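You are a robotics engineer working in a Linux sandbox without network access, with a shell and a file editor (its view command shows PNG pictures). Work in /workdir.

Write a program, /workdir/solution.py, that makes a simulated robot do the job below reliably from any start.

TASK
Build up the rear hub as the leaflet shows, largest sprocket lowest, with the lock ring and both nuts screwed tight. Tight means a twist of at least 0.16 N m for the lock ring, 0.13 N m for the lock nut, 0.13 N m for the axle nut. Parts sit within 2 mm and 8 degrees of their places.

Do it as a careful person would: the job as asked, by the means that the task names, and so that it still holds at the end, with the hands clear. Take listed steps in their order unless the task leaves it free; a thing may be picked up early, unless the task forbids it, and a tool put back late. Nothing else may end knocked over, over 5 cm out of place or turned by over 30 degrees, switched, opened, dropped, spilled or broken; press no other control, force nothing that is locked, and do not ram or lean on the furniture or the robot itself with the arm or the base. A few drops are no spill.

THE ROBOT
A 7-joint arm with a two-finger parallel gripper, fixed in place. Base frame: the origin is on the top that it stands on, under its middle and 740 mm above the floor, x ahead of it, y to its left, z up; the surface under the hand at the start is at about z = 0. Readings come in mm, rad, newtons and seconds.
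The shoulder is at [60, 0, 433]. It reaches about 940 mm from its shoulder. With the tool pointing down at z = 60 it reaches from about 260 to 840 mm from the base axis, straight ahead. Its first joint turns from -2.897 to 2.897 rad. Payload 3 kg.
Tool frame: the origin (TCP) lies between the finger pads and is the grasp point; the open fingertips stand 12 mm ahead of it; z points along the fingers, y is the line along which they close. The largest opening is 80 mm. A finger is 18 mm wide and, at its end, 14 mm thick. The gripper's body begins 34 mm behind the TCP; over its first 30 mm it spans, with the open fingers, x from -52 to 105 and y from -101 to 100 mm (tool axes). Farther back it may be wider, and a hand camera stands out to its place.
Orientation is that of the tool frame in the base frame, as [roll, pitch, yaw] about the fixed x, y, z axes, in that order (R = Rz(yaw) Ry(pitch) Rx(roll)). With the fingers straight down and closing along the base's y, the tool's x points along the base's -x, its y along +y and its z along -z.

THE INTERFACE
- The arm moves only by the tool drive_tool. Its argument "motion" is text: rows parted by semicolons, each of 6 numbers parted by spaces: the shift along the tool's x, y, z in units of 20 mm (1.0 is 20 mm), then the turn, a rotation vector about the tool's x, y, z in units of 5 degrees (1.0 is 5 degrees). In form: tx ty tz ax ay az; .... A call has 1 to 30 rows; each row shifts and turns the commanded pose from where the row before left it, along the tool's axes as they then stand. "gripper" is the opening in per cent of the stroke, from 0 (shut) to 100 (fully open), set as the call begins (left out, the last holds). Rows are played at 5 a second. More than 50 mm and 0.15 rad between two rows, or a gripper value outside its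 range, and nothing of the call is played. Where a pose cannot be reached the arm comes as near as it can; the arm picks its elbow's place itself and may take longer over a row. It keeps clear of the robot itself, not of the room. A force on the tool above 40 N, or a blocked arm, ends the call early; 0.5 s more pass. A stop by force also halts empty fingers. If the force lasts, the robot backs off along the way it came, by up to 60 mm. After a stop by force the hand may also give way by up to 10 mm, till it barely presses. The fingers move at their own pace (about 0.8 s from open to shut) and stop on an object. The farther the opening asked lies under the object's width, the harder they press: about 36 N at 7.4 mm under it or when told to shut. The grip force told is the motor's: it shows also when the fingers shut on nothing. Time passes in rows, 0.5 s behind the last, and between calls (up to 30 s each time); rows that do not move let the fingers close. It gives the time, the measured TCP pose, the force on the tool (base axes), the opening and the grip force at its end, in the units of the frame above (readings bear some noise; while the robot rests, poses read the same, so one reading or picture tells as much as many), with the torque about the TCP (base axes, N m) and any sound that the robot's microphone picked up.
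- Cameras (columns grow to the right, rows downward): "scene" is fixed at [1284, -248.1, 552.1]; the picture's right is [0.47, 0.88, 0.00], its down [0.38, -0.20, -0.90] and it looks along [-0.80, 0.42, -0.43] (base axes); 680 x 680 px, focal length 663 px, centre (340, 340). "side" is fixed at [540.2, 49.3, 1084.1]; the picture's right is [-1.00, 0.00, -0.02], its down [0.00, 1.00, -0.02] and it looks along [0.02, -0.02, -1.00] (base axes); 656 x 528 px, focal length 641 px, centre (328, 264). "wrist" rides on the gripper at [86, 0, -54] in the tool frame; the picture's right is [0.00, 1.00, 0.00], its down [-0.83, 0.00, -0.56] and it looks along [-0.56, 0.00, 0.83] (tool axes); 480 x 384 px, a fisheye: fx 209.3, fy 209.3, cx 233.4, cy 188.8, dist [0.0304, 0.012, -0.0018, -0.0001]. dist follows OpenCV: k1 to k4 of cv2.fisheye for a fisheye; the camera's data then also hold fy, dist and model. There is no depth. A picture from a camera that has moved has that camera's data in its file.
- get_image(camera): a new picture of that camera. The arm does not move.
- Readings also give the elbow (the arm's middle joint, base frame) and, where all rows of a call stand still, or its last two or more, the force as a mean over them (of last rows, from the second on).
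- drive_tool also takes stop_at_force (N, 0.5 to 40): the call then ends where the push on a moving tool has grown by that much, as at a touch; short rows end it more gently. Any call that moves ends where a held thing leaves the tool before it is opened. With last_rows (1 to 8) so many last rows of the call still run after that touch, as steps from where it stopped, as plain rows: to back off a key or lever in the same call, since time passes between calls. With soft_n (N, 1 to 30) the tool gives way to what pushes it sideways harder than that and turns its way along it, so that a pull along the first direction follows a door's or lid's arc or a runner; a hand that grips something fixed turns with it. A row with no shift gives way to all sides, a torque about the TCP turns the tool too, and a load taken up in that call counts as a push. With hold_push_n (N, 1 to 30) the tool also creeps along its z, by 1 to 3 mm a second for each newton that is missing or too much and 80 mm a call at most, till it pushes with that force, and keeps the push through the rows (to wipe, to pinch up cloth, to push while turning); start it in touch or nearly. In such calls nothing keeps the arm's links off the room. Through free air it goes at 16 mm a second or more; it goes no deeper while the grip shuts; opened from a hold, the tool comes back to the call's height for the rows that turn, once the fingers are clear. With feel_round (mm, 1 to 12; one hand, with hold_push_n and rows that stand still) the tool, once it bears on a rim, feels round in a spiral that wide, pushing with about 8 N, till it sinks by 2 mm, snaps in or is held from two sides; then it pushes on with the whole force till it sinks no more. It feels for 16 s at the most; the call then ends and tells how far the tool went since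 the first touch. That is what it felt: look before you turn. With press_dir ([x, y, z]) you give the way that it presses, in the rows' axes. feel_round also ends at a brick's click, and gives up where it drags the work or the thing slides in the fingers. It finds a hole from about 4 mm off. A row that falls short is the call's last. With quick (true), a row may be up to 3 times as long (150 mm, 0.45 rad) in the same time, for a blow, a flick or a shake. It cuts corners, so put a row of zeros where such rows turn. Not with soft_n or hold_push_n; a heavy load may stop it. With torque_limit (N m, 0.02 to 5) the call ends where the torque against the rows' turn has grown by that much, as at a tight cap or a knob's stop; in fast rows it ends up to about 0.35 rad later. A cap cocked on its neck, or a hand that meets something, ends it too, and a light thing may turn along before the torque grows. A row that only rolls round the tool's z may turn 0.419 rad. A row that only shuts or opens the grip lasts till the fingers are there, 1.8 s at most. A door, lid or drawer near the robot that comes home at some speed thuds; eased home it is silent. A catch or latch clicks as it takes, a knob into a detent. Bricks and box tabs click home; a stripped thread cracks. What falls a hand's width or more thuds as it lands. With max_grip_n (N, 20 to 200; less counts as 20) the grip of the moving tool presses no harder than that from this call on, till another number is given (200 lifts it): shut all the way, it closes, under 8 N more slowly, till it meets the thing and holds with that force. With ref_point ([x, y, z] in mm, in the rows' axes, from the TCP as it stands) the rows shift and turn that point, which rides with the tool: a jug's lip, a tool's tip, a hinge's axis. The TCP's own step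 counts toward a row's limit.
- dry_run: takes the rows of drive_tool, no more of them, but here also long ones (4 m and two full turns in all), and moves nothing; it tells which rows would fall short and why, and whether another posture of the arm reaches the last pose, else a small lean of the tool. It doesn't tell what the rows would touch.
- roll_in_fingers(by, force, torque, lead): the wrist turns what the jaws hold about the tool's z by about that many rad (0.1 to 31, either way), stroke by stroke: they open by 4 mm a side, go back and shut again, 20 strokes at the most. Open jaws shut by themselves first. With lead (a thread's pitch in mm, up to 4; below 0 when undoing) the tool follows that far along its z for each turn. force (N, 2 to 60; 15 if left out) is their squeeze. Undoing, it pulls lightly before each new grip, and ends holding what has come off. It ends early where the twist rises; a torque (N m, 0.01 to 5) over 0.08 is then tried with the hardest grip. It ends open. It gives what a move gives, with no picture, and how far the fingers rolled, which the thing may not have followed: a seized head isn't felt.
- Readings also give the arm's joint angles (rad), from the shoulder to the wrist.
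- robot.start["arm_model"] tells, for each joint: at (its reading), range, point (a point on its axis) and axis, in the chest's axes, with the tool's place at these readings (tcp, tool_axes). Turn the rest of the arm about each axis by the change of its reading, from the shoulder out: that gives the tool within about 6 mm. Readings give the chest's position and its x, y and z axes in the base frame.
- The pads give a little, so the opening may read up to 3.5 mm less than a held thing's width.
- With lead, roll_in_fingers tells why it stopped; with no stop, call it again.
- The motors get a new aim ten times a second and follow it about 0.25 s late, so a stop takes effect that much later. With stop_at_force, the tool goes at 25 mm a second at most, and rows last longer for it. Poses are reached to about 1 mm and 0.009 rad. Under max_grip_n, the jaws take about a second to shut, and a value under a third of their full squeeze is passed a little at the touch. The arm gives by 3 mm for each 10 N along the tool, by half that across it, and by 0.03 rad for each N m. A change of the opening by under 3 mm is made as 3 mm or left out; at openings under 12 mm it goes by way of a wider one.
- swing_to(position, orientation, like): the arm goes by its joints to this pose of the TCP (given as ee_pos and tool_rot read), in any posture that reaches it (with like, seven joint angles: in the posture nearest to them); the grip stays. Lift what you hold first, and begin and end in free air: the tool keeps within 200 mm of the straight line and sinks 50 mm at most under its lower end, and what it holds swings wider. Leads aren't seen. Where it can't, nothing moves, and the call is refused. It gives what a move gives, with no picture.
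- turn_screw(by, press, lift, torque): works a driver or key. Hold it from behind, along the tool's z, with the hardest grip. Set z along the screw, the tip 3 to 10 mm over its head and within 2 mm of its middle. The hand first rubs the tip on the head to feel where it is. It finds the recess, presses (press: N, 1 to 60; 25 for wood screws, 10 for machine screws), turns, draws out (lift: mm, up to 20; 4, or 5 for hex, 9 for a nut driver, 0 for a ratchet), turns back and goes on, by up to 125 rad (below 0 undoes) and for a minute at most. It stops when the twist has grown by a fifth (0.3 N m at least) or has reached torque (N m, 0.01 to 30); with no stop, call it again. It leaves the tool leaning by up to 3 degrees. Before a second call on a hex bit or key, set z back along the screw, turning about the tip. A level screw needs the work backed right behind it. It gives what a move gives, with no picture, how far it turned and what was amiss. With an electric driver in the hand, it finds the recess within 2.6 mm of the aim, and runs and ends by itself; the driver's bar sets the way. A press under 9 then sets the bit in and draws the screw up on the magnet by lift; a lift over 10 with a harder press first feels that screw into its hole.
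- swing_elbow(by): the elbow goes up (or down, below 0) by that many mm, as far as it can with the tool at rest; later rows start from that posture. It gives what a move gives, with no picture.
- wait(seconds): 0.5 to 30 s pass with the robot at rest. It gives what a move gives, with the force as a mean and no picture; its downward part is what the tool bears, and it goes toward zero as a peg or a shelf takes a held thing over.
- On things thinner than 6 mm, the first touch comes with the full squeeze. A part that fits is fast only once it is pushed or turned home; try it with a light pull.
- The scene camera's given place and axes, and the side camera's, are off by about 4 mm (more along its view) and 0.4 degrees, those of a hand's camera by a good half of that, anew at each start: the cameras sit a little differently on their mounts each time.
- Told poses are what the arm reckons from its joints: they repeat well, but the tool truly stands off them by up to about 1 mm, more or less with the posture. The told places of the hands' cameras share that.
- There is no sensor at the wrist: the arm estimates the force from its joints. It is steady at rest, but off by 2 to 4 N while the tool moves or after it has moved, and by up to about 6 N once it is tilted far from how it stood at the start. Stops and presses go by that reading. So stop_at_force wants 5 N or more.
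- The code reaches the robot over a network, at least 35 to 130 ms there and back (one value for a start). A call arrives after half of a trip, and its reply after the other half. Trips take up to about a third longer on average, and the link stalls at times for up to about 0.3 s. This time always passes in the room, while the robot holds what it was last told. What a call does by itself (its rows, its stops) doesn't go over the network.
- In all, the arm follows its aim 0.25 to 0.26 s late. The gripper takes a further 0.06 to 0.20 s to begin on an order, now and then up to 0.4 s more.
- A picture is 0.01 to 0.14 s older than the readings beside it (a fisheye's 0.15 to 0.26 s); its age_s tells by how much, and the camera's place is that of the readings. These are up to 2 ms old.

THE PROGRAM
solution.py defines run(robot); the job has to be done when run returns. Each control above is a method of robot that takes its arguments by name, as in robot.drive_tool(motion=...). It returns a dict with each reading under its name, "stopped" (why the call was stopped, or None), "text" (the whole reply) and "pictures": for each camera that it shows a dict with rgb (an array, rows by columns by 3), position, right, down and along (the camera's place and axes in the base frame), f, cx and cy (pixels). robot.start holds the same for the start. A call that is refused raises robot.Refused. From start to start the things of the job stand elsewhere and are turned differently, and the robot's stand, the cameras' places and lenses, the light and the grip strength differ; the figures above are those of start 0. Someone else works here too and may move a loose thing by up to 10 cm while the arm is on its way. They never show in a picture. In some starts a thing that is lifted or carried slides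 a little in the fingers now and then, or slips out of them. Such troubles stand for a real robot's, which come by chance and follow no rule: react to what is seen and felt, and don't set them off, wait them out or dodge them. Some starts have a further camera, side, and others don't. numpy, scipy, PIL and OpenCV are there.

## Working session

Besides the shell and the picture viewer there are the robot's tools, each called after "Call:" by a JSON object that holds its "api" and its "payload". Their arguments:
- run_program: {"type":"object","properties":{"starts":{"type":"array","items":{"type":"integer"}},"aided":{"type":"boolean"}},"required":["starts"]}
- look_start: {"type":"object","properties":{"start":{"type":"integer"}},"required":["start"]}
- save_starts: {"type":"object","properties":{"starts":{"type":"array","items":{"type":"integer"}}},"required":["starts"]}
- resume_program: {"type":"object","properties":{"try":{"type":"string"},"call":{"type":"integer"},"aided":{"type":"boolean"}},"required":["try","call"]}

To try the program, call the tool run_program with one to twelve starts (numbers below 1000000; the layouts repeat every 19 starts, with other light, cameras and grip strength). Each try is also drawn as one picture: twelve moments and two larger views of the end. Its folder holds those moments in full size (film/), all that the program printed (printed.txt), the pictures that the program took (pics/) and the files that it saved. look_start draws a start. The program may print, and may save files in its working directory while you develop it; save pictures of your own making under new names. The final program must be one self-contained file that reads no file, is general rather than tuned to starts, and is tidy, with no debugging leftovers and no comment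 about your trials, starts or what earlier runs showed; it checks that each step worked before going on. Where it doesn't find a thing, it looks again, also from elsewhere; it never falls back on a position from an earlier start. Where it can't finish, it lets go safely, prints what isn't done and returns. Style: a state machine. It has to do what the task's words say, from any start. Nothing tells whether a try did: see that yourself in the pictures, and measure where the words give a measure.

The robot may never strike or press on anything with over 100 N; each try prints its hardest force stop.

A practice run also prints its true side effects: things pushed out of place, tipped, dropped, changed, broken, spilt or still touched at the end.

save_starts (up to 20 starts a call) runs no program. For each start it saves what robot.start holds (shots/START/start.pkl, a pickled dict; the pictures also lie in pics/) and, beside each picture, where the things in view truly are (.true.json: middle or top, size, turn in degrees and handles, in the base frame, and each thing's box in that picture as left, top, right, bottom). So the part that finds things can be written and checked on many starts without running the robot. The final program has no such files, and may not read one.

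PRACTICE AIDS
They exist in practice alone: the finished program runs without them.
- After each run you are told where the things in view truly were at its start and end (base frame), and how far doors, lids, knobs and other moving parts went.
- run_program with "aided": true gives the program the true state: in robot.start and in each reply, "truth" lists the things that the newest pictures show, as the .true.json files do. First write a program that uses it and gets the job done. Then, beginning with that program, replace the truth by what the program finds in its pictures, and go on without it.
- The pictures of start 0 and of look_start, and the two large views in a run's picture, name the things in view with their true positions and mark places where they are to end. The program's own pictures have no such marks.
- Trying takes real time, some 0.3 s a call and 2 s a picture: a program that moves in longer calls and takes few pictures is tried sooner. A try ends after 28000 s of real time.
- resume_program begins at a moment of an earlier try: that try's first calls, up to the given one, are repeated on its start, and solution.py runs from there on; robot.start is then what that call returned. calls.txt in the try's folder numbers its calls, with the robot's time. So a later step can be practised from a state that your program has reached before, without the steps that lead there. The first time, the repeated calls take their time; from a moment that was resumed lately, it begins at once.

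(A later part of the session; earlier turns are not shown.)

```bash
cd /workdir && cat src/22_fit.py src/25_parts.py
```

```text
# ---------------------------------------------------------------- shapes and their edges in pictures

class Solid:
    """A box (three half sizes) or a tube (radius, half height and bore)."""

    def __init__(self, T, half, bore=0.0):
        self.T, self.half, self.bore = T, np.array(half, float), bore
        self.back = inverse(T)

    def placed(self, T):
        return Solid(T @ self.T, self.half, self.bore)

    def distance(self, points):
        local = np.abs(points @ self.back[:3, :3].T.astype(points.dtype) + self.back[:3, 3].astype(points.dtype))
        if len(self.half) == 2:
            local = np.column_stack([np.hypot(local[:, 0], local[:, 1]), local[:, 2]])
        out = local - self.half.astype(points.dtype)
        outside = np.maximum(out, 0)
        return np.sqrt(np.einsum('ij,ij->i', outside, outside)) + np.minimum(out.max(1), 0)

    def hides(self, points, eye, margin=0.0):
        """Whether the solid, grown by the margin, lies between each point and the eye."""
        a = apply(self.back, points)
        d = apply(self.back, eye) - a + 1e-9
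        half = self.half + margin
        slabs = slice(2, 3) if len(half) == 2 else slice(0, 3)
        size = half[-1] if len(half) == 2 else half
        t = np.stack([(-size - a[:, slabs]) / d[:, slabs], (size - a[:, slabs]) / d[:, slabs]])
        low, high = np.maximum(t.min(0).max(1), 0), np.minimum(t.max(0).min(1), 1)
        if len(half) == 3:
            return low < high
        a, d = a[:, :2], d[:, :2]
        nearest = np.clip(-(a * d).sum(1) / (d * d).sum(1), low, high)
        radius = [np.linalg.norm(a + d * s[:, None], axis=1) for s in (nearest, low, high)]
        return (low < high) & (radius[0] < half[0]) & (np.maximum(radius[1], radius[2]) > self.bore - margin)


def tube(radius, low, high, bore=0.0):
    return Solid(pose((0, 0, (low + high) / 2)), (radius, (high - low) / 2), bore)


def box(low, high):
    return Solid(pose(np.add(low, high) / 2), np.subtract(high, low) / 2)


def hidden(points, eye, solids, margin=0.0):
    out = np.zeros(len(points), bool)
    for solid in solids:
        out |= solid.hides(points, eye, margin)
    return out


class Shape:
    """The sharp edges and round walls of a thing, and the solids that fill it."""
    SPACING = 0.7

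    def __init__(self, *solids):
        self.solids = list(solids)
        self.sharp = np.zeros((0, 4, 3))
        self.walls = []

    def _add(self, points, along, face, other_face):
        self.sharp = np.concatenate([self.sharp, np.stack(np.broadcast_arrays(points, along, face, other_face), 1)])

    def lathe(self, *profile):
        """A turned surface: (radius, height) points, with the material to the left of the way."""
        profile = np.array(profile, float)
        normals = unit(np.diff(profile, axis=0) @ [[0, -1], [1, 0]])
        for (r, z), before, after in zip(profile[1:], normals, normals[1:]):
            out = circle(1, 0, int(2 * np.pi * r / self.SPACING))
            self._add(out * r + EZ * z, np.cross(EZ, out), out * before[0] + EZ * before[1], out * after[0] + EZ * after[1])
        self.walls += [(a, b, n) for a, b, n in zip(profile, profile[1:], normals) if n[0] > 0.5]
        return self

    def prism(self, outline, low, high, corners=False):
        """Upright walls on an outline, which runs anticlockwise round the material."""
        start = np.c_[np.asarray(outline, float)[:, :2], np.zeros(len(outline))]
        step = np.roll(start, -1, 0) - start
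        length = np.linalg.norm(step, axis=1)
        ends = np.cumsum(length)
        s = np.arange(self.SPACING / 2, ends[-1], self.SPACING)
        i = np.searchsorted(ends, s)
        along = unit(step)
        out = np.cross(along, EZ)
        points = start[i] + along[i] * (s - ends[i] + length[i])[:, None]
        self._add(points + EZ * high, along[i], out[i], EZ)
        self._add(points + EZ * low, along[i], out[i], -EZ)
        if corners:
            heights = np.arange(low + self.SPACING, high, self.SPACING)[:, None] * EZ
            for corner, face, other_face in zip(start, out, np.roll(out, 1, 0)):
                self._add(corner + heights, EZ, face, other_face)
        return self

    def holes(self, count, ring, radius, low, high, first=0.0):
        for centre in circle(ring, 0, count) @ turn(EZ, first).T:
            self.prism(centre + circle(radius, 0, 24)[::-1], low, high)
        return self

    def edges(self, eye):
        """Points and directions of the edges that face the eye, and which of them are outlines."""
        points, along = self.sharp[:, 0], self.sharp[:, 1]
        facing = (np.einsum('nfk,nk->nf', self.sharp[:, 2:], eye - points) > 0).sum(1)
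        parts = [(points[facing > 0], along[facing > 0], facing[facing > 0] == 1)]
        far, bearing = np.hypot(*eye[:2]) + 1e-9, np.degrees(np.arctan2(eye[1], eye[0]))
        for a, b, n in self.walls:
            cosine = (n[0] * a[0] - n[1] * (eye[2] - a[1])) / (n[0] * far)
            share = np.arange(self.SPACING, np.linalg.norm(b - a), self.SPACING)[:, None] / np.linalg.norm(b - a)
            for side in (-1, 1) if abs(cosine) < 1 else ():
                out = heading(bearing + side * np.degrees(np.arccos(cosine)))
                p, q = out * a[0] + EZ * a[1], out * b[0] + EZ * b[1]
                parts.append((p + share * (q - p), np.tile(unit(q - p), (len(share), 1)), np.ones(len(share), bool)))
        points, along, outline = (np.concatenate(column) for column in zip(*parts))
        seen = ~hidden(points, eye, self.solids, -0.4)
        return points[seen], along[seen], outline[seen]


def hand_solids(opening):
    """What the wrist camera sees of the hand, in the tool frame."""
    solids = [box((-24, -104, -80), (24, 104, -33))]
    for side in (-1, 1):
        for x, y0, y1, z0, z1 in ((9.5, 0, 15, -6, 12.5), (11, 3, 21, -14, -4), (11, 8, 28, -34, -12)):
            y = sorted((side * (opening / 2 + y0), side * (opening / 2 + y1)))
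            solids.append(box((-x, y[0], z0), (x, y[1], z1)))
    return solids


class Sight:
    """A shape in a picture; place(x) is its pose for the parameters x."""

    def __init__(self, picture, shape, place, blockers=()):
        self.picture, self.shape, self.place = picture, shape, place
        self.blockers = list(blockers)
        if picture.tool is not None:
            self.blockers += [solid.placed(picture.tool) for solid in hand_solids(picture.opening)]

    def samples(self, x, most):
        """Visible edge points (shape frame), their pixels and the edges' normals there."""
        T, picture = self.place(x), self.picture
        points, along, outline = self.shape.edges(apply(np.linalg.inv(T), picture.eye))
        world = apply(T, points)
        pixels = picture.project(world)
        along = picture.project(apply(T, points + along * Shape.SPACING)) - pixels
        length = np.linalg.norm(along, axis=1) * picture.holds(pixels)
        pitch = max(1.5, length.sum() / most)
        keep = np.flatnonzero(np.diff(np.cumsum(length) // pitch, prepend=0) > 0)
        keep = keep[~hidden(world[keep], picture.eye, self.blockers, 0.8)]
        return points[keep], pixels[keep], unit(along[keep]) @ [[0, 1], [-1, 0]], outline[keep]

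    def measure(self, x, spread, reach, most):
        """How each edge point moves with the parameters, and the edges found across it."""
        points, pixels, normals, outline = self.samples(x, most)
        moves = [self.picture.project(apply(self.place(x + 0.01 * step), points)) - pixels for step in np.diag(spread)]
        slope = np.einsum('pnk,nk->np', moves, normals) / 0.01
        offsets, strength = self.picture.edges_across(pixels, normals, reach)
        return slope, offsets, strength, np.where(outline, 1.0, 0.6)


class Fit:
    """The parameters at which the sights' edges lie best on the pictures' edges.

    x are the parameters, error their uncertainty, score the share of the edges that was found and
    support the number of edge points that was found."""

    def __init__(self, sights, spread, x=None, search=1500, rounds=3, most=700):
        self.sights, self.spread, self.most = sights, np.array(spread, float), most
        self.prior = np.zeros(len(spread)) if x is None else np.array(x, float)
        self.x = self.prior.copy()
        self.score, self.support, self.error = 0.0, 0.0, self.spread
        if search:
            self._search(search)
        for width in (1.3, 0.9, 0.7, 0.7)[-rounds - 1:]:
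            found = self._measure(4)
            if len(found[0]) < 8:
                return
            self.x = self.x + self._climb(found, np.zeros(len(spread)), [width] * 4) * self.spread
        slope, offsets, strength, weight = self._measure(3)
        near = (strength * np.exp(-0.5 * (offsets / 0.7) ** 2)).max(1) * weight
        self.support, self.score = near.sum(), near.sum() / max(weight.sum(), 8)
        self.error = self.spread * np.sqrt(np.diag(np.linalg.inv(self._normal_matrix(slope, near))))

    def _measure(self, reach):
        found = [sight.measure(self.x, self.spread, reach, self.most) for sight in self.sights]
        return [np.concatenate(column) for column in zip(*found)]

    def _normal_matrix(self, slope, weight):
        return slope.T @ (slope * weight[:, None]) + np.eye(len(self.x))

    def _climb(self, found, step, widths):
        slope, offsets, strength, weight = found
        rows = np.arange(len(slope))
        for width in widths:
            near = strength * np.exp(-0.5 * ((offsets - (slope @ step)[:, None]) / width) ** 2)
            best = near.argmax(1)
            w = near[rows, best] * weight
            pull = slope.T @ (w * offsets[rows, best]) - (self.x - self.prior) / self.spread
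            step = np.linalg.solve(self._normal_matrix(slope, w), pull)
        return step

    def _search(self, count):
        slope = self._measure(2)[0]
        if len(slope) < 8:
            return
        swing = np.percentile(np.linalg.norm(slope, axis=1), 80)
        found = self._measure(int(np.clip(2.5 * swing + 2, 4, 24)))
        slope, offsets, strength, weight = (column[::1 + len(slope) // 300] for column in found)

        def merit(steps, width):
            misses = (offsets - (steps @ slope.T)[..., None]).astype(np.float32) / width
            return (strength * np.maximum(1 - misses * misses / 4, 0)).max(2) @ weight / weight.sum() - 0.004 * (steps ** 2).sum(1)

        steps = RNG.normal(0, 1, (count, len(self.x))) * RNG.uniform(0, 1, (count, 1)) ** 0.3
        width = float(np.clip(swing / 4, 0.9, 1.8))
        steps = steps[np.argsort(-merit(steps, width))[:12]]
        steps = np.array([self._climb(found, step, np.linspace(width, 0.8, 6)) for step in steps])
        self.x = self.x + steps[np.argmax(merit(steps, 0.7))] * self.spread


# ---------------------------------------------------------------- the kit

BOARD_TOP, RIM, COLLAR, TIP = 8.8, 160.4, 168.5, 210.2
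SPLINE, THREAD_PITCH, TABLE_EDGE = 40.0, 1.0, -230
STANDING = turn(EX, 90) @ turn(EZ, 5)


def rectangle(x, y):
    return [(-x, -y), (x, -y), (x, y), (-x, y)]


def repeated(count, angles, radii):
    """An outline made of the same few polar points, count times round."""
    around = (np.arange(count)[:, None] * 360.0 / count + angles).ravel()
    return heading(around) * np.tile(radii, count)[:, None]


def ring_shape(bore, *outside):
    """A turned ring: its bore and the (radius, height) points of its outside, from the bottom up."""
    low, high = outside[0][1], outside[-1][1]
    solids = [tube(min(a[0], b[0]), a[1], b[1], bore) for a, b in zip(outside, outside[1:]) if b[1] > a[1]]
    middle = (bore, (low + high) / 2)
    return Shape(*solids).lathe(middle, (bore, low), *outside, (bore, high), middle)


def nut_shape(height):
    shape = Shape(tube(8.5, -height / 2, height / 2, 5.2))
    return shape.prism(circle(9.85, 0, 6), -height / 2, height / 2, True).prism(circle(5.3)[::-1], -height / 2, height / 2)


def sprocket_shape(teeth):
    pitch = 6.35 / np.sin(np.pi / teeth)
    phase = np.array([-0.4, -0.3, -0.2, -0.12, -0.04, 0.04, 0.12, 0.2, 0.3, 0.4, 0.5])
    rise = np.interp(np.abs(phase), [0.04, 0.12, 0.2, 0.3, 0.4, 0.5], [2.0, 0.9, -0.9, -2.8, -3.7, -3.9])
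    shape = Shape().prism(repeated(teeth, phase * 360 / teeth, pitch + rise), -0.9, 0.9)
    shape.prism(repeated(9, [9, 9, 20, 31, 31, 40], [16.4, 17.6, 17.6, 17.6, 16.4, 16.4])[::-1], -0.9, 0.9)
    if teeth > 18:
        shape.holes(9, pitch - 13.9, 4.8, -0.9, 0.9, 20)
    elif teeth == 18:
        shape.holes(9, 25.1, 2.7, -0.9, 0.9, 20)
    return shape, pitch + 1.6


def hub_shape():
    shape = Shape(box((-55, -42, 9), (55, 42, 36)), box((-25.5, -15, 36), (25.5, 15, 52)), tube(13, 52, 120),
                  tube(28.5, 68.5, 71), tube(28.5, 119, 121), tube(22, 121, 126.5), tube(16.2, 126, RIM, 15.1),
                  tube(15.1, 126, 152), tube(8.4, 152, COLLAR), tube(4.7, COLLAR, TIP))
    shape.prism(rectangle(54.6, 41.5), 9.5, 35.7, True).prism(rectangle(25.5, 15), 37, 52, True)
    shape.lathe((0, 70.4), (28.4, 70.4), (28.4, 70.6), (0, 70.6)).holes(18, 25, 1.1, 70.9, 71)
    shape.lathe((0, 120.3), (28.4, 120.3), (28.4, 120.5), (0, 120.5)).holes(18, 25, 1.1, 120.7, 120.8)
    shape.lathe((16.1, RIM - 1), (16.1, RIM), (15.1, RIM), (15.1, 155)).lathe((17.1, 130), (17.1, 158))
    shape.lathe((8.4, 153), (8.4, COLLAR), (0, COLLAR)).lathe((4.6, COLLAR + 1), (4.6, TIP - 2))
    return shape.lathe((4.0, TIP - 1), (4.0, TIP - 0.3), (0, TIP - 0.3))


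class Part:
    """One part of the kit: its seat is the height of its origin on the finished hub."""

    def __init__(self, name, kind, shape, radius, seat, home=None, below=0.9, above=None, **facts):
        self.name, self.kind, self.shape, self.radius, self.seat, self.home = name, kind, shape, radius, seat, home
        self.below, self.above = below, below if above is None else above
        self.solids = shape.solids or [tube(radius, -self.below, self.above, 16.4)]
        self.teeth, self.look, self.twist, self.reach, self.soft = map(facts.get, ('teeth', 'look', 'twist', 'reach', 'soft'))
        self.pose, self.phase, self.tight, self.skip = None, 0.0, False, False
        self.trust, self.shade = 0.0, 0.0


def kit():
    """The parts in the leaflet's order; home is the pose of a part's holder on the board."""
    guard = Shape().prism(circle(62, 0, 120), -1, 1).prism(circle(17.6, 0, 60)[::-1], -1, 1).holes(12, 44, 5.4, -1, 1)
    parts = [Part('spoke guard', 'plate', guard, 62, 128.0, pose((-175, 95, 71), STANDING), 1.0)]
    slots = ((28, -205, 45), (24, -140, -2), (21, -225, -42), (18, -130, -78), (16, -225, -110), (14, -130, -145), (12, -215, -160))
    for i, (teeth, x, y) in enumerate(slots):
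        shape, radius = sprocket_shape(teeth)
        parts.append(Part('%d tooth sprocket' % teeth, 'plate' if radius > 39 else 'cog', shape, radius, 129.9 + 4.95 * i,
                          pose((x, y, 9 + radius), STANDING), teeth=teeth))
        if i < 6:
            parts.append(Part('spacer %d' % (i + 1), 'spacer', ring_shape(17.7, (20.4, -1.5), (20.4, 1.5)), 20.5,
                              132.4 + 4.95 * i, pose((110 + 75 * (i % 3), 78 - 75 * (i // 3), 26.5)), 1.5))
    lock_ring = ring_shape(11.6, (14.7, -8.5), (14.7, -3.1), (19.8, -3.1), (19.8, 3.1))
    seal = ring_shape(5.3, (13.9, -2.4), (13.9, 2.4), (9.9, 5.3))
    return parts + [
        Part('lock ring', 'ring', lock_ring, 19.8, 164.2, None, 8.5, 3.1, look='gold', twist=0.16, reach=1.5),
        Part('dust seal', 'ring', seal, 13.9, 170.9, None, 2.4, 5.3, look='black', reach=0.5, soft=True),
        Part('axle sleeve', 'ring', ring_shape(5.5, (8.35, -5.5), (8.35, 5.5)), 8.35, 182.0, None, 5.5, look='grey', reach=2.5),
        Part('lock nut', 'nut', nut_shape(8), 8.5, 191.4, None, 4.0, look='grey', twist=0.13, reach=2.0),
        Part('washer', 'ring', ring_shape(5.4, (10.9, -1), (10.9, 1)), 10.9, 196.5, pose((185, -140, 19.5)), 1.0, look='grey', reach=3.0),
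        Part('axle nut', 'nut', nut_shape(8), 8.5, 201.5, None, 4.0, look='grey', twist=0.13, reach=2.0)]


def leaflet_shape():
    return Shape().prism(np.add(rectangle(211, 149), (0, 154)), -0.1, 0.1)


def leaflet_pose(x):
    """The leaflet leans behind the board; x are its shifts, its turn and its lean from the middle of their ranges."""
    return pose((243 + x[0], 160 + x[1], 0), turn(EZ, 2 + x[2]) @ turn(EX, 59.5 + x[3]))


def ground(points):
    """The height of the board or the table under points of the board's frame."""
    return BOARD_TOP * (np.abs(points[..., :2] - (0, -30)) < (300, 150)).all(-1)


def furniture(parts):
    """The solids that stand fast with the board, in its frame."""
    solids = [box((-300, -180, 0), (300, 120, BOARD_TOP)), box((-2000, 560, -500), (2000, 760, 1500))]
    for part in parts:
        if part.home is not None:
            foot = pose(part.home[:3, 3] * (1, 1, 0))
            if part.kind == 'spacer':
                solids += [box((-8, -19, 0), (8, 19, 25)).placed(foot), tube(17, 20, 27).placed(foot)]
            elif part.kind == 'ring':
                solids.append(tube(7, 0, 18.5).placed(foot))
            else:
                half = max(25, 0.55 * part.radius)
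                solids += [box((-half, y, 0), (half, y + 5.5, 25)).placed(foot) for y in (-7, 1.5)]
    return solids
```

```bash
cd /workdir && cat src/27_find.py src/30_arm.py
```

```text
# ---------------------------------------------------------------- finding things

def nudge(x):
    """A small change of pose: shifts in mm, then turns in degrees, about x, y and z."""
    return pose(x[:3], rotmat(np.radians(x[3:6])))


def tints(rgb):
    """How much redder than green, and how much greener than blue, each pixel is (-1 to 1)."""
    r, g, b = np.moveaxis(np.asarray(rgb, np.float32) + 6, -1, 0)
    return (r - g) / (r + g), (g - b) / (g + b)


def top_view(picture, points):
    """The picture's colours at a grid of points, and where it shows them."""
    pixels = picture.project(points)
    shown = picture.holds(pixels) & ((points - picture.eye) @ picture.T[:3, 2] > 0)
    return picture.sample(picture.rgb, np.where(shown[..., None], pixels, 0)), shown


def disc_filter(image, radius, hole=0.0):
    span = np.arange(-int(radius) - 1, int(radius) + 2)
    r = np.hypot(*np.meshgrid(span, span))
    kernel = np.clip(radius - r + 0.5, 0, 1) * (np.clip(r - hole + 0.5, 0, 1) if hole else 1)
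    return cv2.filter2D(image.astype(np.float32), -1, (kernel / kernel.sum()).astype(np.float32))


def find_board(picture, parts):
    """(score, pose) of the board, from the six red spacers and the hub's blue block."""
    cell = 3.0
    grid = np.stack(np.meshgrid(np.arange(-500, 1100, cell), np.arange(-1000, 1000, cell), [27.0]), -1)[:, :, 0]
    rgb, shown = top_view(picture, grid)
    rg, gb = tints(rgb)
    red = np.clip(rg - gb, -0.1, 0.35) * shown
    ring = disc_filter(red, 22 / cell, 16 / cell) - np.maximum(disc_filter(red, 11 / cell), disc_filter(red, 36 / cell, 29 / cell))
    ring = ndimage.maximum_filter(np.clip(ring / 0.15, 0, 1), 3)
    blue = disc_filter(np.clip((-rg - 2 * gb) / 0.15, 0, 1) * (gb < 0.02) * shown, 45 / cell)
    spots = np.array([part.home[:3, 3] for part in parts if part.kind == 'spacer'])
    rows, columns = np.nonzero(blue > 0.1)
    best = (0.0, None)
    for yaw in np.arange(0, 360, 1.5) if len(rows) else ():
        steps = np.round(spots @ turn(EZ, yaw).T / cell).astype(int)
        score = 3 * blue[rows, columns] + sum(ring[(rows + dy) % len(ring), (columns + dx) % ring.shape[1]] for dx, dy, _ in steps)
        i = score.argmax()
        if score[i] > best[0]:
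            best = (score[i], pose(grid[rows[i], columns[i]] * (1, 1, 0), turn(EZ, yaw)))
    return best


def spot_maps(picture, grid, radii):
    """For each look, how much the picture shows such a thing at each point of a millimetre grid."""
    rgb, shown = top_view(picture, grid)
    rgb = cv2.GaussianBlur(rgb, (0, 0), 0.8)
    around = cv2.medianBlur(rgb, 61)
    redder, greener = np.subtract(tints(rgb), tints(around))
    lighter = np.log((rgb.sum(2) + 20.0) / (around.sum(2) + 20.0))
    greyer = np.hypot(*tints(around)) - np.hypot(*tints(rgb))
    evidence = {
        'gold': np.maximum((greener - 0.04) / 0.12, (lighter - 0.2) / 0.25),
        'red': (redder - greener - 0.05) / 0.15,
        'black': -lighter / 0.7 - 0.15 + np.clip(greyer / 0.25, -0.5, 0.4),
        'grey': np.maximum(lighter / 0.6, -lighter / 1.5) + greyer / 0.12 - 0.15}
    maps = {}
    for look, radius in radii.items():
        image = np.clip(evidence[look], 0, 1)
        maps[look] = disc_filter(image, radius, 0.55 * radius) - 1.5 * disc_filter(image, 1.25 * radius + 9, 1.25 * radius + 3)
    return maps, np.clip(unit(picture.eye - grid)[..., 2] - 0.6, 0, 1) * shown


def find_spots(pictures, blockers, board, radii):
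    """(score, look, point) of the small things that the pictures show on the bench, the clearest first."""
    flat = np.stack(np.meshgrid(np.arange(-440.0, 480), np.arange(TABLE_EDGE, 220.0), [0.0]), -1)[:, :, 0]
    grid = apply(board, flat + EZ * (ndimage.uniform_filter(ground(flat), 21) + 7)[..., None])
    views = [spot_maps(picture, grid, radii) for picture in pictures]
    spots = []
    for look, radius in radii.items():
        best = np.max([maps[look] * (weight > 0) for maps, weight in views], 0)
        peaks = (best == ndimage.maximum_filter(best, int(1.5 * radius))) & (best > 0.2)
        points = grid[peaks]
        scores = np.array([ndimage.maximum_filter(maps[look], 7)[peaks] for maps, _ in views])
        weights = np.array([weight[peaks] * ~hidden(points, picture.eye, solids, 1.0)
                            for (_, weight), picture, solids in zip(views, pictures, blockers)])
        means = (scores * weights).sum(0) / (weights.sum(0) + 0.03)
        spots += [(score, look, point) for score, point in zip(means, points) if score > 0.15]
    return sorted(spots, key=lambda spot: -spot[0])


def side_shade(pictures, T):
    """How light a nut's flats look beside the ground round it."""
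    shades = []
    for picture in pictures:
        side = apply(T, circle(8.4, 0, 48))
        facing = np.argsort(((side - T[:3, 3]) * (side - picture.eye)).sum(1))[:16]
        flats, around = (np.median(picture.sample(picture.rgb, picture.project(points)[None]).mean(2))
                         for points in (side[facing], T[:3, 3] + circle(22, -3, 48)))
        shades.append(flats / max(around, 1))
    return float(np.mean(shades))

# ---------------------------------------------------------------- the arm's model

LINKS = [(0, 0, 0), (0, 0, -1), (0, 316, 1), (82.5, 0, 1), (-82.5, 384, -1), (0, 0, 1), (88, 0, 1)]
JOINT_SIGN = np.array([1, 1, 1, -1, 1, -1, 1.0])
JOINT_ZERO = np.array([0, 0, 0, 0, 0, np.pi, np.pi / 4])
FLANGE_TO_TOOL = pose((0, 0, 207), turn(EZ, 135))
LINK_BALLS = {
    2: [(0, 0, -200, 62), (0, 0, -130, 62), (0, 0, -60, 62), (82, 60, 0, 60), (82, 20, 0, 60)],
    3: [(0, 0, 20, 60), (0, 0, 60, 60), (-82, 95, 0, 60), (-82, 55, 0, 60)],
    4: [(0, 35, 0, 55), (0, 60, 0, 55), (0, 84, 0, 54), (0, 0, -230, 58), (0, 35, -190, 54),
        (0, 70, -145, 42), (0, 85, -105, 40), (0, 92, -60, 42)],
    5: [(0, 0, 9, 55), (45, 10, 0, 52), (88, 38, 0, 50), (88, 0, 0, 50), (88, -22, 0, 50)],
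}


def hand_balls(opening):
    """Balls (x, y, z, radius) in the tool frame that fill the hand at this opening."""
    balls = [(0, y, -55, 21) for y in np.linspace(-80, 80, 15)]
    balls += [(0, y, -82, 29) for y in np.linspace(-72, 72, 9)]
    balls += [(x, y, -39, 5) for x in (-15, 0, 15) for y in np.linspace(-95, 95, 23)]
    balls += [(x, y, z, 8) for x in (-44, -32) for y in (-10, 0, 10) for z in (-55, -65, -75)]
    balls += [(92, 0, -64, 25), (66, 0, -78, 11), (48, 0, -85, 11), (0, 0, -130, 47), (0, 65, -115, 22)]
    balls += [(x, y, -135, 25) for x in (-15, 15) for y in (-45, -68)]
    finger = [(x, y, z, 2) for x in (-7, -3.5, 0, 3.5, 7) for y in (2, 7, 12) for z in (10, 5.5, 1, -3)]
    finger += [(x, y, z, 5) for x in (-5, 5) for y, z in ((10, -7), (15, -14), (20, -21), (20, -29))]
    balls += [(x, side * (y + opening / 2), z, r) for side in (-1, 1) for x, y, z, r in finger]
    return np.array(balls, float)


class Kinematics:
    """Forward and inverse kinematics for batches of postures."""

    def __init__(self, start):
        self.shoulder = np.array(start['arm_model']['point'][0], float) + start['chest position']
        self.low, self.high = np.array(start['arm_model']['range'], float).T

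    def frames(self, Q):
        Q = np.atleast_2d(Q) * JOINT_SIGN + JOINT_ZERO
        T, out = pose(self.shoulder), []
        for (a, d, twist), q in zip(LINKS, Q.T):
            c, s, flat = np.cos(q), np.sin(q), float(twist == 0)
            A = np.zeros((len(Q), 4, 4))
            A[:, 0, 0], A[:, 0, 1], A[:, 0, 3] = c, -s, a
            A[:, 1, 0], A[:, 1, 1], A[:, 1, 2], A[:, 1, 3] = s * flat, c * flat, -twist, -d * twist
            A[:, 2, 0], A[:, 2, 1], A[:, 2, 2], A[:, 2, 3] = s * twist, c * twist, flat, d * flat
            A[:, 3, 3] = 1
            T = T @ A
            out.append(T)
        return np.stack(out + [T @ FLANGE_TO_TOOL], 1)

    def tool(self, q):
        return self.frames(q)[0, -1]

    def stretch(self, T):
        """How far the wrist has to be from the shoulder at the least, as a share of the arm's length."""
        x, y, z = apply(inverse(T), self.shoulder)
        return np.hypot(np.hypot(x, y) - 88, z + 207) / 719

    def _error_and_jacobian(self, Q, T):
        F = self.frames(Q)
        tip = F[:, 7]
        spin = rotvec(T[..., :3, :3] @ tip[:, :3, :3].transpose(0, 2, 1))
        error = np.hstack([(T[..., :3, 3] - tip[:, :3, 3]) / 400, spin])
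        z = F[:, :7, :3, 2] * JOINT_SIGN[:, None]
        arm = (tip[:, None, :3, 3] - F[:, :7, :3, 3]) / 400
        return error, np.concatenate([np.cross(z, arm), z], 2).transpose(0, 2, 1)

    def solve(self, Q, T, rounds, damping=1e-5):
        """Least joint motion from Q to the tool pose T, and which postures got there."""
        for _ in range(rounds):
            error, J = self._error_and_jacobian(Q, T)
            JT = J.transpose(0, 2, 1)
            step = (JT @ np.linalg.solve(J @ JT + damping * np.eye(6), error[..., None]))[..., 0]
            step *= np.minimum(1, 0.5 / np.maximum(np.abs(step).max(1, keepdims=True), 1e-9))
            Q = np.clip(Q + step, self.low, self.high)
        return Q, np.abs(self._error_and_jacobian(Q, T)[0]).max(1) < 3e-3

    def postures(self, T, near=None, count=48):
        """Many elbow-up postures that reach T."""
        to = T[:3, 3] - 207 * T[:3, 2] - self.shoulder
        Q = RNG.uniform([-1, -0.5, -1.4, 1.3, -2.4, 0, self.low[6]], [1, 1, 1.4, 2.8, 2.4, 1.8, self.high[6]], (count, 7))
        Q[:, 0] = np.clip(np.arctan2(to[1], to[0]) + 0.5 * Q[:, 0] - 0.6 * Q[:, 2], self.low[0], self.high[0])
        if near is not None:
            Q[:6] = near + RNG.normal(0, 0.2, (6, 7)) * (np.arange(6) > 0)[:, None]
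        Q, ok = self.solve(Q, T, 22, 2e-3)
        return Q[ok & (np.abs(Q[:, 2]) < 1.9)]

    def follow(self, Q, poses):
        """The postures that the arm takes up along straight lines through the poses."""
        path, ok = [Q], np.ones(len(Q), bool)
        for A, B in zip(poses, poses[1:]):
            far, angle = gap(A, B)
            count = int(max(far / 25, angle / 0.15)) + 1
            for i in range(count):
                Q, there = self.solve(Q, between(A, B, (i + 1) / count), 2)
                ok &= there & (np.abs(Q - path[-1]).max(1) < 0.45)
                path.append(Q)
        return np.stack(path, 1), ok

    def slack(self, Q):
        """The least distance (rad) of any joint from its limits."""
        return np.minimum(Q - self.low, self.high - Q).min(-1)

    def dexterity(self, Q):
        """The Jacobian's least singular value: small where the arm is stretched out."""
        return np.linalg.svd(self._error_and_jacobian(Q, np.eye(4))[1], compute_uv=False)[:, -1]


class Room:
    """What the robot may not touch: named lists of solids in the base frame."""

    def __init__(self, kin):
        self.kin = kin
        self.things = {
            'table': [box((-3000, -3000, -1000), (3000, 3000, 0))],
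            'stand': [box((-203, -142, -2), (153, 222, 102))],
            'column': [tube(80, 100, 500).placed(pose(kin.shoulder * (1, 1, 0)))],
        }

    def solids(self, skip=()):
        return [solid for name, solids in self.things.items() if name not in skip for solid in solids]

    def distance(self, points, skip=()):
        """Signed distance of each point from the nearest solid; beyond 120 mm it is not exact."""
        flat = points.reshape(-1, 3).astype(np.float32)
        best = np.full(len(flat), 1e3, np.float32)
        low, high = flat.min(0), flat.max(0)
        for solid in self.solids(skip):
            centre = solid.T[:3, 3]
            if np.linalg.norm(centre - np.clip(centre, low, high)) < np.linalg.norm(solid.half) + 120:
                np.minimum(best, solid.distance(flat), out=best)
        return best.reshape(points.shape[:-1])

    def hand_clearance(self, T, balls, skip=()):
        """Clearance of balls that ride on the tool, for each of the tool poses T."""
        T = np.asarray(T).reshape(-1, 4, 4)
        points = balls[:, :3] @ T[:, :3, :3].transpose(0, 2, 1) + T[:, None, :3, 3]
        return (self.distance(points, skip) - balls[:, 3]).min(1)

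    def escape(self, T, balls):
        """The nearest pose in the open from which a straight line leads to T."""
        here = self.hand_clearance(T, balls)[0]
        best, best_merit = T, min(here, 26)
        ways = [EZ, -T[:3, 2], EZ - T[:3, 2]] + [heading(a) + 0.6 * EZ for a in range(0, 360, 45)]
        steps = np.arange(6, 130, 8)
        for way in unit(ways) if here < 24 else ():
            clear = self.hand_clearance([shifted(T, way * step) for step in steps], balls)
            merit = np.where(np.cumprod(clear > min(here - 0.5, 8)), np.minimum(clear, 28) - 0.04 * steps, -np.inf)
            if merit.max() > best_merit:
                best, best_merit = shifted(T, way * steps[merit.argmax()]), merit.max()
        return best

    def arm_clearance(self, Q):
        """Clearance of the arm's links from the room, and of the hand's camera from the forearm."""
        F = self.kin.frames(Q)
        best = np.full(len(F), 1e3)
        for link, balls in LINK_BALLS.items():
            balls = np.array(balls, float)
            points = balls[:, :3] @ F[:, link, :3, :3].transpose(0, 2, 1) + F[:, link, None, :3, 3]
            skip = ('column',) if link < 4 else ()
            best = np.minimum(best, (self.distance(points, skip) - balls[:, 3]).min(1))
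            if link == 4:
                for x, y in ((92, 0), (0, 80), (0, -80)):
                    corner = F[:, 7, :3, :] @ (x, y, -70, 1)
                    apart = np.linalg.norm(points - corner[:, None], axis=2) - balls[:, 3] - 25
                    best = np.minimum(best, apart.min(1) + 10)
        return best

    def best_posture(self, poses, near=None, count=48):
        """(merit, postures along the way) of the best start for straight moves through the poses."""
        Q = self.kin.postures(poses[0], near, count)
        if not len(Q):
            return -np.inf, None
        paths, ok = self.kin.follow(Q, poses)
        paths = paths[ok]
        if not len(paths):
            return -np.inf, None
        flat = paths.reshape(-1, 7)
        clear = self.arm_clearance(flat).reshape(paths.shape[:2]).min(1)
        slack = self.kin.slack(paths).min(1)
        nimble = self.kin.dexterity(flat).reshape(paths.shape[:2]).min(1)
        merit = np.minimum(clear, 35) / 35 + np.minimum(slack, 0.35) / 0.35 + np.minimum(nimble, 0.2) / 0.2
        merit -= 0.1 * np.abs(paths[:, 0, 2]) + np.clip(np.abs(paths[:, :, 4]).max(1) - 1.7, 0, 1)
        if near is not None:
            merit -= 0.06 * np.abs(paths[:, 0] - near).sum(1)
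        merit[(clear < 8) | (slack < 0.05) | (nimble < 0.03)] = -np.inf
        best = int(np.argmax(merit))
        return merit[best], paths[best]

    def _leg_is_free(self, a, b, balls, margins):
        count = int(np.abs(b - a).max() / 0.05) + 2
        Q = np.linspace(a, b, count)
        clear = np.minimum(self.arm_clearance(Q), self.hand_clearance(self.kin.frames(Q)[:, 7], balls))
        need = np.minimum(25, np.minimum(*[m + 60 * np.abs(Q - q).max(1) for q, m in margins]))
        return bool((clear > need).all())

    def _levelled(self, way):
        """The same way in short legs, with the tool's x axis kept level."""
        out = [way[0]]
        for a, b in zip(way, way[1:]):
            for q in np.linspace(a, b, int(np.abs(b - a).max() / 0.8) + 2)[1:]:
                T = self.kin.tool(q)
                x = unit(T[:3, 0] * (1, 1, 0))
                R = rotmat(np.cross(T[:3, 0], x)) @ T[:3, :3]
                out.append(self.kin.solve(q[None], pose(T[:3, 3], R), 8, 1e-3)[0][0])
        return out[:-1] + [way[-1]]

    def _stays_level(self, way):
        Q = np.concatenate([np.linspace(a, b, 5) for a, b in zip(way, way[1:])])
        slope = np.abs(self.kin.frames(Q)[:, 7, 2, 0])
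        return slope.max() < max(0.15, slope[0], slope[-1]) + 0.05

    def route(self, a, b, balls, level=False):
        """Postures from a to b between which straight joint moves are free."""
        margins = [(q, min(self.arm_clearance(q)[0], self.hand_clearance(self.kin.tool(q), balls)[0]) - 3) for q in (a, b)]

        def raised(q, by):
            return self.kin.solve(q[None], shifted(self.kin.tool(q), by * EZ), 8, 1e-2)[0][0]

        def detours():
            yield []
            for by in (80, 160, 260):
                up_a, up_middle, up_b = (raised(q, by) for q in (a, (a + b) / 2, b))
                yield from ([up_middle], [up_a], [up_b], [up_a, up_b], [up_a, raised(up_middle, by / 2), up_b])
            for _ in range(120):
                yield [np.clip(raised(q, RNG.uniform(40, 250)) + RNG.normal(0, 0.3, 7), self.kin.low + 0.05, self.kin.high - 0.05)
                       for q in (a, b)]

        for via in detours():
            way = [a] + via + [b]
            if level and not self._stays_level(way):
                way = self._levelled(way)
                if not self._stays_level(way):
                    continue
            if all(self._leg_is_free(p, q, balls, margins) for p, q in zip(way, way[1:])):
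                return way[1:]
        raise Trouble('no free way for the arm')
```

```bash
cd /workdir && cat src/40_motion.py src/50_grips.py dev/log.py
```

```text
# ---------------------------------------------------------------- motion

class Arm:
    """Moves the hand, keeping track of its commanded pose (aim) and its measured one (T)."""

    def __init__(self, robot):
        self.robot = robot
        self.kin = Kinematics(robot.start)
        self.room = Room(self.kin)
        self._note(robot.start)
        self.aim = self.T
        self.load, self.level = np.zeros((0, 4)), False
        self.mount = inverse(self.T) @ camera_pose(robot.start['pictures']['wrist'])

    def _note(self, reply):
        self.reply = reply
        self.T = pose(reply['ee_pos'], Rotation.from_euler('xyz', reply['tool_rot']).as_matrix())
        self.q = np.array(reply['joint angles'], float)
        self.opening = float(reply['opening'])
        return reply

    def balls(self, opening=None):
        return np.vstack([hand_balls(self.opening if opening is None else opening), self.load])

    def look(self, camera='wrist'):
        self.seen = self.robot.get_image(camera=camera)
        picture = Picture(self.seen['pictures'][camera])
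        if camera == 'wrist':
            picture.tool, picture.T = self.T, self.T @ self.mount
        picture.opening = self.opening
        return picture

    def drive(self, *poses, step=45.0, spin=0.14, rest=0, opening=None, **options):
        """Go along straight lines through the poses; tells whether the way was cut short."""
        way = [self.aim]
        for T in poses:
            start = way[-1]
            far, angle = gap(start, T)
            count = int(max(far / step, angle / spin)) + 1
            way += [between(start, T, (i + 1) / count) for i in range(count)]
        way += [way[-1]] * rest
        if opening is not None:
            options['gripper'] = float(np.clip(opening / 0.8, 0, 100))
        for first in range(0, len(way) - 1, 30):
            part = way[first:first + 31]
            steps = [inverse(a) @ b for a, b in zip(part, part[1:])]
            rows = [np.r_[D[:3, 3] / 20, np.degrees(rotvec(D[:3, :3])) / 5] for D in steps]
            reply = self._note(self.robot.drive_tool(
                motion='; '.join(' '.join('%.5f' % v for v in row) for row in rows), **options))
            self.aim = part[-1]
            if reply['stopped']:
                self._resume_from(part, reply['stopped'])
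                return True
        return False

    def _resume_from(self, way, why):
        if 'measured one' in why:
            self.aim = self.T
            return
        fine = [between(a, b, s) for a, b in zip(way, way[1:]) for s in np.linspace(0, 1, 21)]
        self.aim = min(fine, key=lambda T: np.dot(gap(T, self.T), (1, 100)))

    def move(self, *poses, **options):
        """Drive through free air."""
        if self.drive(*poses, **options):
            raise Trouble('the arm was stopped: ' + self.reply['stopped'])

    def settle(self, T, within=0.25, run_up=5 * EZ):
        """Ease down to T, and again with the error taken out: the joints' friction repeats itself."""
        aim = T
        for _ in range(4):
            if self.drive(*[shifted(aim, share * run_up) for share in (1, 0.55, 0.25, 0.08, 0)], rest=1):
                if 'force' not in self.reply['stopped']:
                    raise Trouble('the arm was stopped: ' + self.reply['stopped'])
                return self.move(shifted(T, 1.5 * unit(run_up)), rest=1)
            note('settle', self.T[:3, 3] - T[:3, 3], np.degrees(gap(self.T, T)[1]))
            if np.linalg.norm(np.cross(self.T[:3, 3] - T[:3, 3], unit(run_up))) < within:
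                break
            aim = T @ inverse(self.T) @ aim

    def push(self, by, force=6, step=1.5):
        """Go straight down by this much, or until something holds the tool up."""
        stopped = self.drive(shifted(self.aim, -by * EZ), step=step, stop_at_force=force)
        if stopped and 'left the tool' in self.reply['stopped']:
            raise Trouble('the part has left the fingers')
        return stopped

    def grip(self, opening, rest=2):
        self.drive(rest=rest, opening=opening)

    def feel(self, radius):
        """Let the tool feel round for a hole under what it holds, and push that in."""
        down = self.T[:3, :3].T @ -EZ
        self._note(self.robot.drive_tool(motion='0 0 0 0 0 0; 0 0 0 0 0 0', hold_push_n=6, feel_round=radius, press_dir=down.tolist()))
        self.aim = self.T

    def roll(self, by, force, torque):
        """Turn what lies between the jaws down a thread; tells how far, and why that ended."""
        reply = self._note(self.robot.roll_in_fingers(by=by, force=force, torque=torque, lead=THREAD_PITCH))
        self.aim = self.T
        return abs(float(reply['fingers rolled'])), reply['stopped'] or ''

    def _straight_is_free(self, poses):
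        way = [self.aim] + list(poses)
        path, ok = self.kin.follow(self.q[None], way)
        path = path[0]
        if not ok[0] or self.kin.slack(path[1:]).min() < 0.15 or self.kin.dexterity(path[1:]).min() < 0.08:
            return False
        if self.room.arm_clearance(path[1:]).min() < 15 or abs(path[-1, 2]) > 1.5:
            return False
        count = int(np.dot(gap(*way[:2]), (1 / 8, 20))) + 2
        leg = np.array([between(*way[:2], s) for s in np.linspace(0, 1, count)])
        if self.level and np.abs(leg[:, 2, 0]).max() > max(0.15, *np.abs(leg[[0, -1], 2, 0])) + 0.05:
            return False
        clear = self.room.hand_clearance(leg, self.balls())
        ramp = 2.0 * np.arange(count)
        return bool((clear > np.minimum(20, np.minimum(clear[0] - 1 + ramp, clear[-1] - 1 + ramp[::-1]))).all())

    def _swing(self, q, T, stride):
        route = self.room.route(self.q, q, self.balls(), self.level)
        start = self.q
        for goal in route:
            count = int(np.abs(goal - start).max() / stride) + 1
            for i in range(count):
                like = start + (goal - start) * (i + 1) / count
                P = T if goal is q and i == count - 1 else self.kin.tool(like)
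                reply = self._note(self.robot.swing_to(
                    position=P[:3, 3].tolist(), orientation=Rotation.from_matrix(P[:3, :3]).as_euler('xyz').tolist(),
                    like=like.tolist()))
                self.aim = self.T if reply['stopped'] else P
                if reply['stopped']:
                    raise Trouble('the arm was stopped: ' + reply['stopped'])
            start = goal

    def go(self, poses):
        """Get to the first pose in a posture from which the others can be reached in straight lines."""
        if self._straight_is_free(poses):
            return self.move(poses[0], rest=1)
        balls = self.balls()
        out = self.room.escape(self.aim, balls)
        if out is not self.aim and self.kin.follow(self.q[None], [self.aim, out])[1][0]:
            self.move(out)
        way = [self.room.escape(poses[0], balls)] + list(poses)
        if self._straight_is_free(way):
            return self.move(*way[:2], rest=1)
        for attempt in range(5):
            lead = way if attempt < 3 else way[1:]
            _, path = self.room.best_posture(lead, self.q)
            if path is None:
                continue
            try:
                self._swing(path[0], lead[0], (1.2, 1.2, 0.5, 2.5, 0.8)[attempt])
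            except self.robot.Refused:
                self.drive(shifted(self.aim, np.clip(350 - self.aim[2, 3], 0, 50) * EZ))
                continue
            return self.move(poses[0], rest=1)
        raise Trouble('the arm finds no way to its goal')

    def choose(self, options, enough=2.6):
        """Of (cost, poses, anything) the one that suits the arm best."""
        best, best_merit = None, -np.inf
        for option in sorted(options, key=lambda option: option[0]):
            if 3.0 - option[0] < best_merit:
                break
            merit = self.room.best_posture(option[1], self.q, 24)[0] - option[0]
            if merit > best_merit:
                best, best_merit = option, merit
            if merit + option[0] > enough:
                break
        if best is None:
            raise Trouble('out of reach')
        return best

    def view(self, target, eyes):
        """Take a wrist picture of the target from the first of the eye points that suits."""
        options, balls = [], self.balls()
        for rank, eye in enumerate(eyes):
            for roll, pitch in itertools.product(range(0, 360, 30), (0, 15, 30)):
                camera = pose(eye, axes(target - eye, EX) @ turn(EZ, roll) @ turn(EX, -pitch))
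                T = camera @ inverse(self.mount)
                lean = angle_between(T[:3, 2], -EZ)
                if self.room.hand_clearance(T, balls)[0] > 12:
                    options.append((0.3 * rank + 0.3 * gap(T, self.aim)[1] + lean / 200, [T]))
        self.go(self.choose(options, 2.3)[1])
        return self.look()


# ---------------------------------------------------------------- grips, as poses of the tool in a part's frame

def face_grip(part, around, flip):
    """The pads pinch a plate's two faces near its rim."""
    out, depth = heading(around), min(18.0, part.radius - 30)
    return pose(out * (part.radius - depth + 12), np.column_stack([np.cross(out, flip * EZ), flip * EZ, -out]))


def rim_grip(around, lean, reach):
    """The pads close across a diameter; the hand leans from the axis towards `around`, camera uppermost,
    and the fingertips reach this far under the part's origin."""
    out, s, c = heading(around), np.sin(np.radians(lean)), np.cos(np.radians(lean))
    R = axes(-c * EZ - s * out, s * EZ - c * out)
    slant = max(abs(s), 1e-6)
    wide, long = min(18, reach / slant), min(17, reach / c)
    x = (wide + (reach - long * c) / slant) / 2 - 9
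    z = 12 - (long + (reach - wide * slant) / c) / 2
    return pose(-R @ (x * np.sign(s), 0, z), R)


def bearing(v):
    return float(np.degrees(np.arctan2(v[1], v[0])))


def load_balls(part, held):
    """Balls in the tool frame that fill a held part."""
    size = max(part.below, part.above) + 3
    points = np.vstack([circle(r, 0, int(r) + 4) for r in np.arange(part.radius - 2, 4, -14)])
    return np.c_[apply(held, points), np.full(len(points), size)]


def upright_grips(part):
    """The fingers point down a small part's axis, on a nut's flats."""
    return [pose((0, 0, 12 - part.reach), turn(EZ, yaw) @ DOWN) for yaw in range(0, 360, 60 if part.kind == 'nut' else 15)]


def slanted_grips(part):
    """Grips across a small part as it lies, with the hand leaning this way and that."""
    R = part.pose[:3, :3]
    arounds = np.arange(0, 360, 10 if part.kind == 'nut' else 20)
    if abs(R[2, 2]) < 0.995:
        level = bearing(R[2, :2]) + np.array([90, 270])
        arounds = np.r_[level, arounds[np.abs(heading(arounds) @ R[2]) < 0.15]]
    grips = []
    for y, lean, aside in itertools.product(heading(arounds), range(-48, 49, 8), (0, -3.5, 3.5, -7, 7)):
        z = turn(y, lean) @ unit(np.cross(y, np.cross(y, R[2])))
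        frame = np.column_stack([np.cross(y, z), y, z])
        grips.append(pose(frame @ (aside, 0, -12), frame))
    return grips


def off_flats(part, grip):
    """How far a nut is gripped from across its flats (0) towards across its corners (1)."""
    return abs(bearing(grip[:3, 1]) % 60 - 30) / 30 if part.kind == 'nut' else 0.0


def pad_overlap(part, grip):
    """How many millimetres of a small part's side lie between the pads."""
    half = min(part.below, part.above)
    x, _, z = apply(inverse(grip), np.linspace(-half, half, 21)[:, None] * EZ).T
    return 2 * half * np.mean((np.abs(x) < 7.5) & (z < 11) & (z > -4))


def standing_pose(part, grip, balls):
    """(cost, tool pose) that sets a gripped part on its base, over the origin of a flat top."""
    out = []
    flips = [np.eye(3)] + [turn(grip[:3, 1], 180)] * (part.below == part.above)
    for flip, tip in itertools.product(flips, (0, -10, 10, -20, 20, -30, 30)):
        P = pose(R=turn(grip[:3, 1], tip) @ flip)
        hand = (apply(P @ grip, balls[:, :3])[:, 2] - balls[:, 3]).min()
        low = apply(P, part.shape.sharp[::3, 0])[:, 2].min()
        height = max(0.3 - low, 1.0 - hand)
        out.append(((height + low) / 3 + abs(tip) / 25, shifted(P @ grip, height * EZ)))
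    return min(out, key=lambda option: option[0])


# ================================================================ dev layer
import time,pickle,os,traceback
np.set_printoptions(precision=2, suppress=True, linewidth=220)
_log=open('log.txt','w') if os.getcwd()!='/workdir' else None
_J={'n':0,'job':None,'fits':0}
def _fmt(t):
    if isinstance(t,Fit): return 'x%s err%s score %.2f sup %.0f'%(t.x,t.error,t.score,t.support)
    if isinstance(t,(float,np.floating)): return '%.2f'%t
    return str(t)
def note(*things):
    j=_J['job']; extra=''
    for t in things:
        if isinstance(t,Fit) and t.sights:
            _J['fits']+=1; extra=' #%d'%_J['fits']
            pickle.dump([(getattr(s.picture,'n',None),s.samples(t.x,1200)[1:3]) for s in t.sights],open('fit_%04d.pkl'%_J['fits'],'wb'))
    print('%6.1f c%d'%(j.arm.reply['t'],_J.get('calls',0)),*[_fmt(t) for t in things],extra,file=_log,flush=True)
_look=Arm.look
def _logged_look(self,camera='wrist'):
    p=_look(self,camera); _J['n']+=1; p.n=_J['n']; j=_J['job']
    d=dict(p.__dict__); d.update(truth=self.seen.get('truth'),q=self.q,hub=j.hub,board=j.board,held=j.held,part=j.part and j.part.name,stack=[(x.name,getattr(x,'phase',0)) for x in j.stack],poses={x.name:x.pose for x in j.parts})
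    pickle.dump(d,open('snap_%d.pkl'%p.n,'wb'))
    msg=''
    if j.part is not None and j.hub is not None and self.seen.get('truth'):
        guess=(self.T@j.held) if j.held is not None else j.part.pose
        key='spacer' if j.part.kind=='spacer' else j.part.name.split()[-1]
        c=[t for t in self.seen['truth'] if t['name'].endswith(key) and abs(t['size'][0]-2*j.part.radius)<3]
        if c and guess is None: guess=j.hub@pose((0,0,j.part.seat))
        if c:
            t=min(c,key=lambda t:np.linalg.norm(t['centre']-guess[:3,3]))
            msg='TRUE-guess %s z %d yaw %.0f (guess %.1f) tilt %d'%(t['centre']-guess[:3,3],t['centre'][2],t['yaw'],bearing(guess[:3,0]),t['tilt'])
    if camera=='wrist':
        C=camera_pose(self.seen['pictures'][camera]); b=C[:3,3]-apply(self.T,(85.62,0,-54.45)); b0=_J.setdefault('b0',b)
        msg+=' db %s'%(b-b0)
    note('  pic',p.n,camera,msg); return p
Arm.look=_logged_look
class _Counting:
    def __init__(s,r): s._r=r; s.start=r.start; s.Refused=r.Refused
    def __getattr__(s,n):
        f=getattr(s._r,n)
        def g(**k):
            try: d=f(**k)
            except s._r.Refused as e:
                note('REFUSED',n,str(e)[:400],'q',_J['job'].arm.q,'like',np.array(k.get('like',0))); raise
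            _J['calls']=_J.get('calls',0)+1
            if n!='get_image':
                snd=[l for l in d['text'].split('\n') if 'sound' in l or 'hear' in l or 'microphone' in l]
                if d['stopped'] or snd or n in ('roll_in_fingers',): note('   ',n,(d['stopped'] or '')[:150],snd,d['text'].split('\n')[0][:300] if n=='roll_in_fingers' else '')
            return d
        return g
def _wrap(name):
    f=getattr(Job,name)
    def g(self,*a,**k):
        if j_limit(self): raise RuntimeError('limit')
        note('==',name,self.part.name if self.part else '','real %.0f cpu %.0f'%(time.time()-_J['t0'],time.process_time()))
        pickle.dump(_state(self),open('state_%04d.pkl'%_J.get('calls',0),'wb'))
        return f(self,*a,**k)
    g.__name__=name; setattr(Job,name,g)
def _state(j):
    a=j.arm
    return dict(board=j.board,hub=j.hub,held=j.held,part=j.part and j.part.name,stack=[p.name for p in j.stack],parts={p.name:(p.pose,getattr(p,'phase',0)) for p in j.parts},mount=a.mount,q=a.q,aim=a.aim,load=a.load,level=a.level)
for _n in STATES_TO_LOG: _wrap(_n)
def run(robot):
    _J['t0']=time.time(); j=Job(_Counting(robot)); _J['job']=j
    try: j.run()
    except Exception:
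        note(traceback.format_exc()); print(traceback.format_exc().split('\n')[-2])
        try: j.arm.look(); j.arm.look('scene')
        except Exception: pass
    print('stack',len(j.stack),'real %.0f'%(time.time()-_J['t0']))
def _restore(j,path):
    s=pickle.load(open(path,'rb')); by={p.name:p for p in j.parts}; a=j.arm
    if s['board'] is not None: j.set_board(s['board'])
    j.hub=s['hub']; j.held=s['held']; j.part=by.get(s['part']); j.stack=[by[n] for n in s['stack']]
    for n,(T,ph) in s['parts'].items(): by[n].pose=T; by[n].phase=ph
    a.mount=s['mount']; a.aim=s['aim']; a.load=s['load']; a.level=s['level']
    j.furnish()
def _experiment(f,path=None):
    def run(robot):
        _J['t0']=time.time()
        if path and 'arm_model' not in robot.start:
            st=pickle.load(open('/workdir/shots/%s/start.pkl'%path.split('start')[1].split('/')[0],'rb'))
            s=dict(st); s.update({k:v for k,v in robot.start.items() if k!='pictures'})
        else: s=robot.start
        c=_Counting(robot); c.start=s
        if 'wrist' not in s.get('pictures',{}): s['pictures']=pickle.load(open('/workdir/shots/0/start.pkl','rb'))['pictures']
        j=Job(c); _J['job']=j
        if path: _restore(j,path)
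        try: f(j)
        except Exception:
            note(traceback.format_exc()); print(traceback.format_exc().split('\n')[-2])
    return run
def j_limit(j): return j.arm.reply['t']>_J.get('tmax',3600)
```

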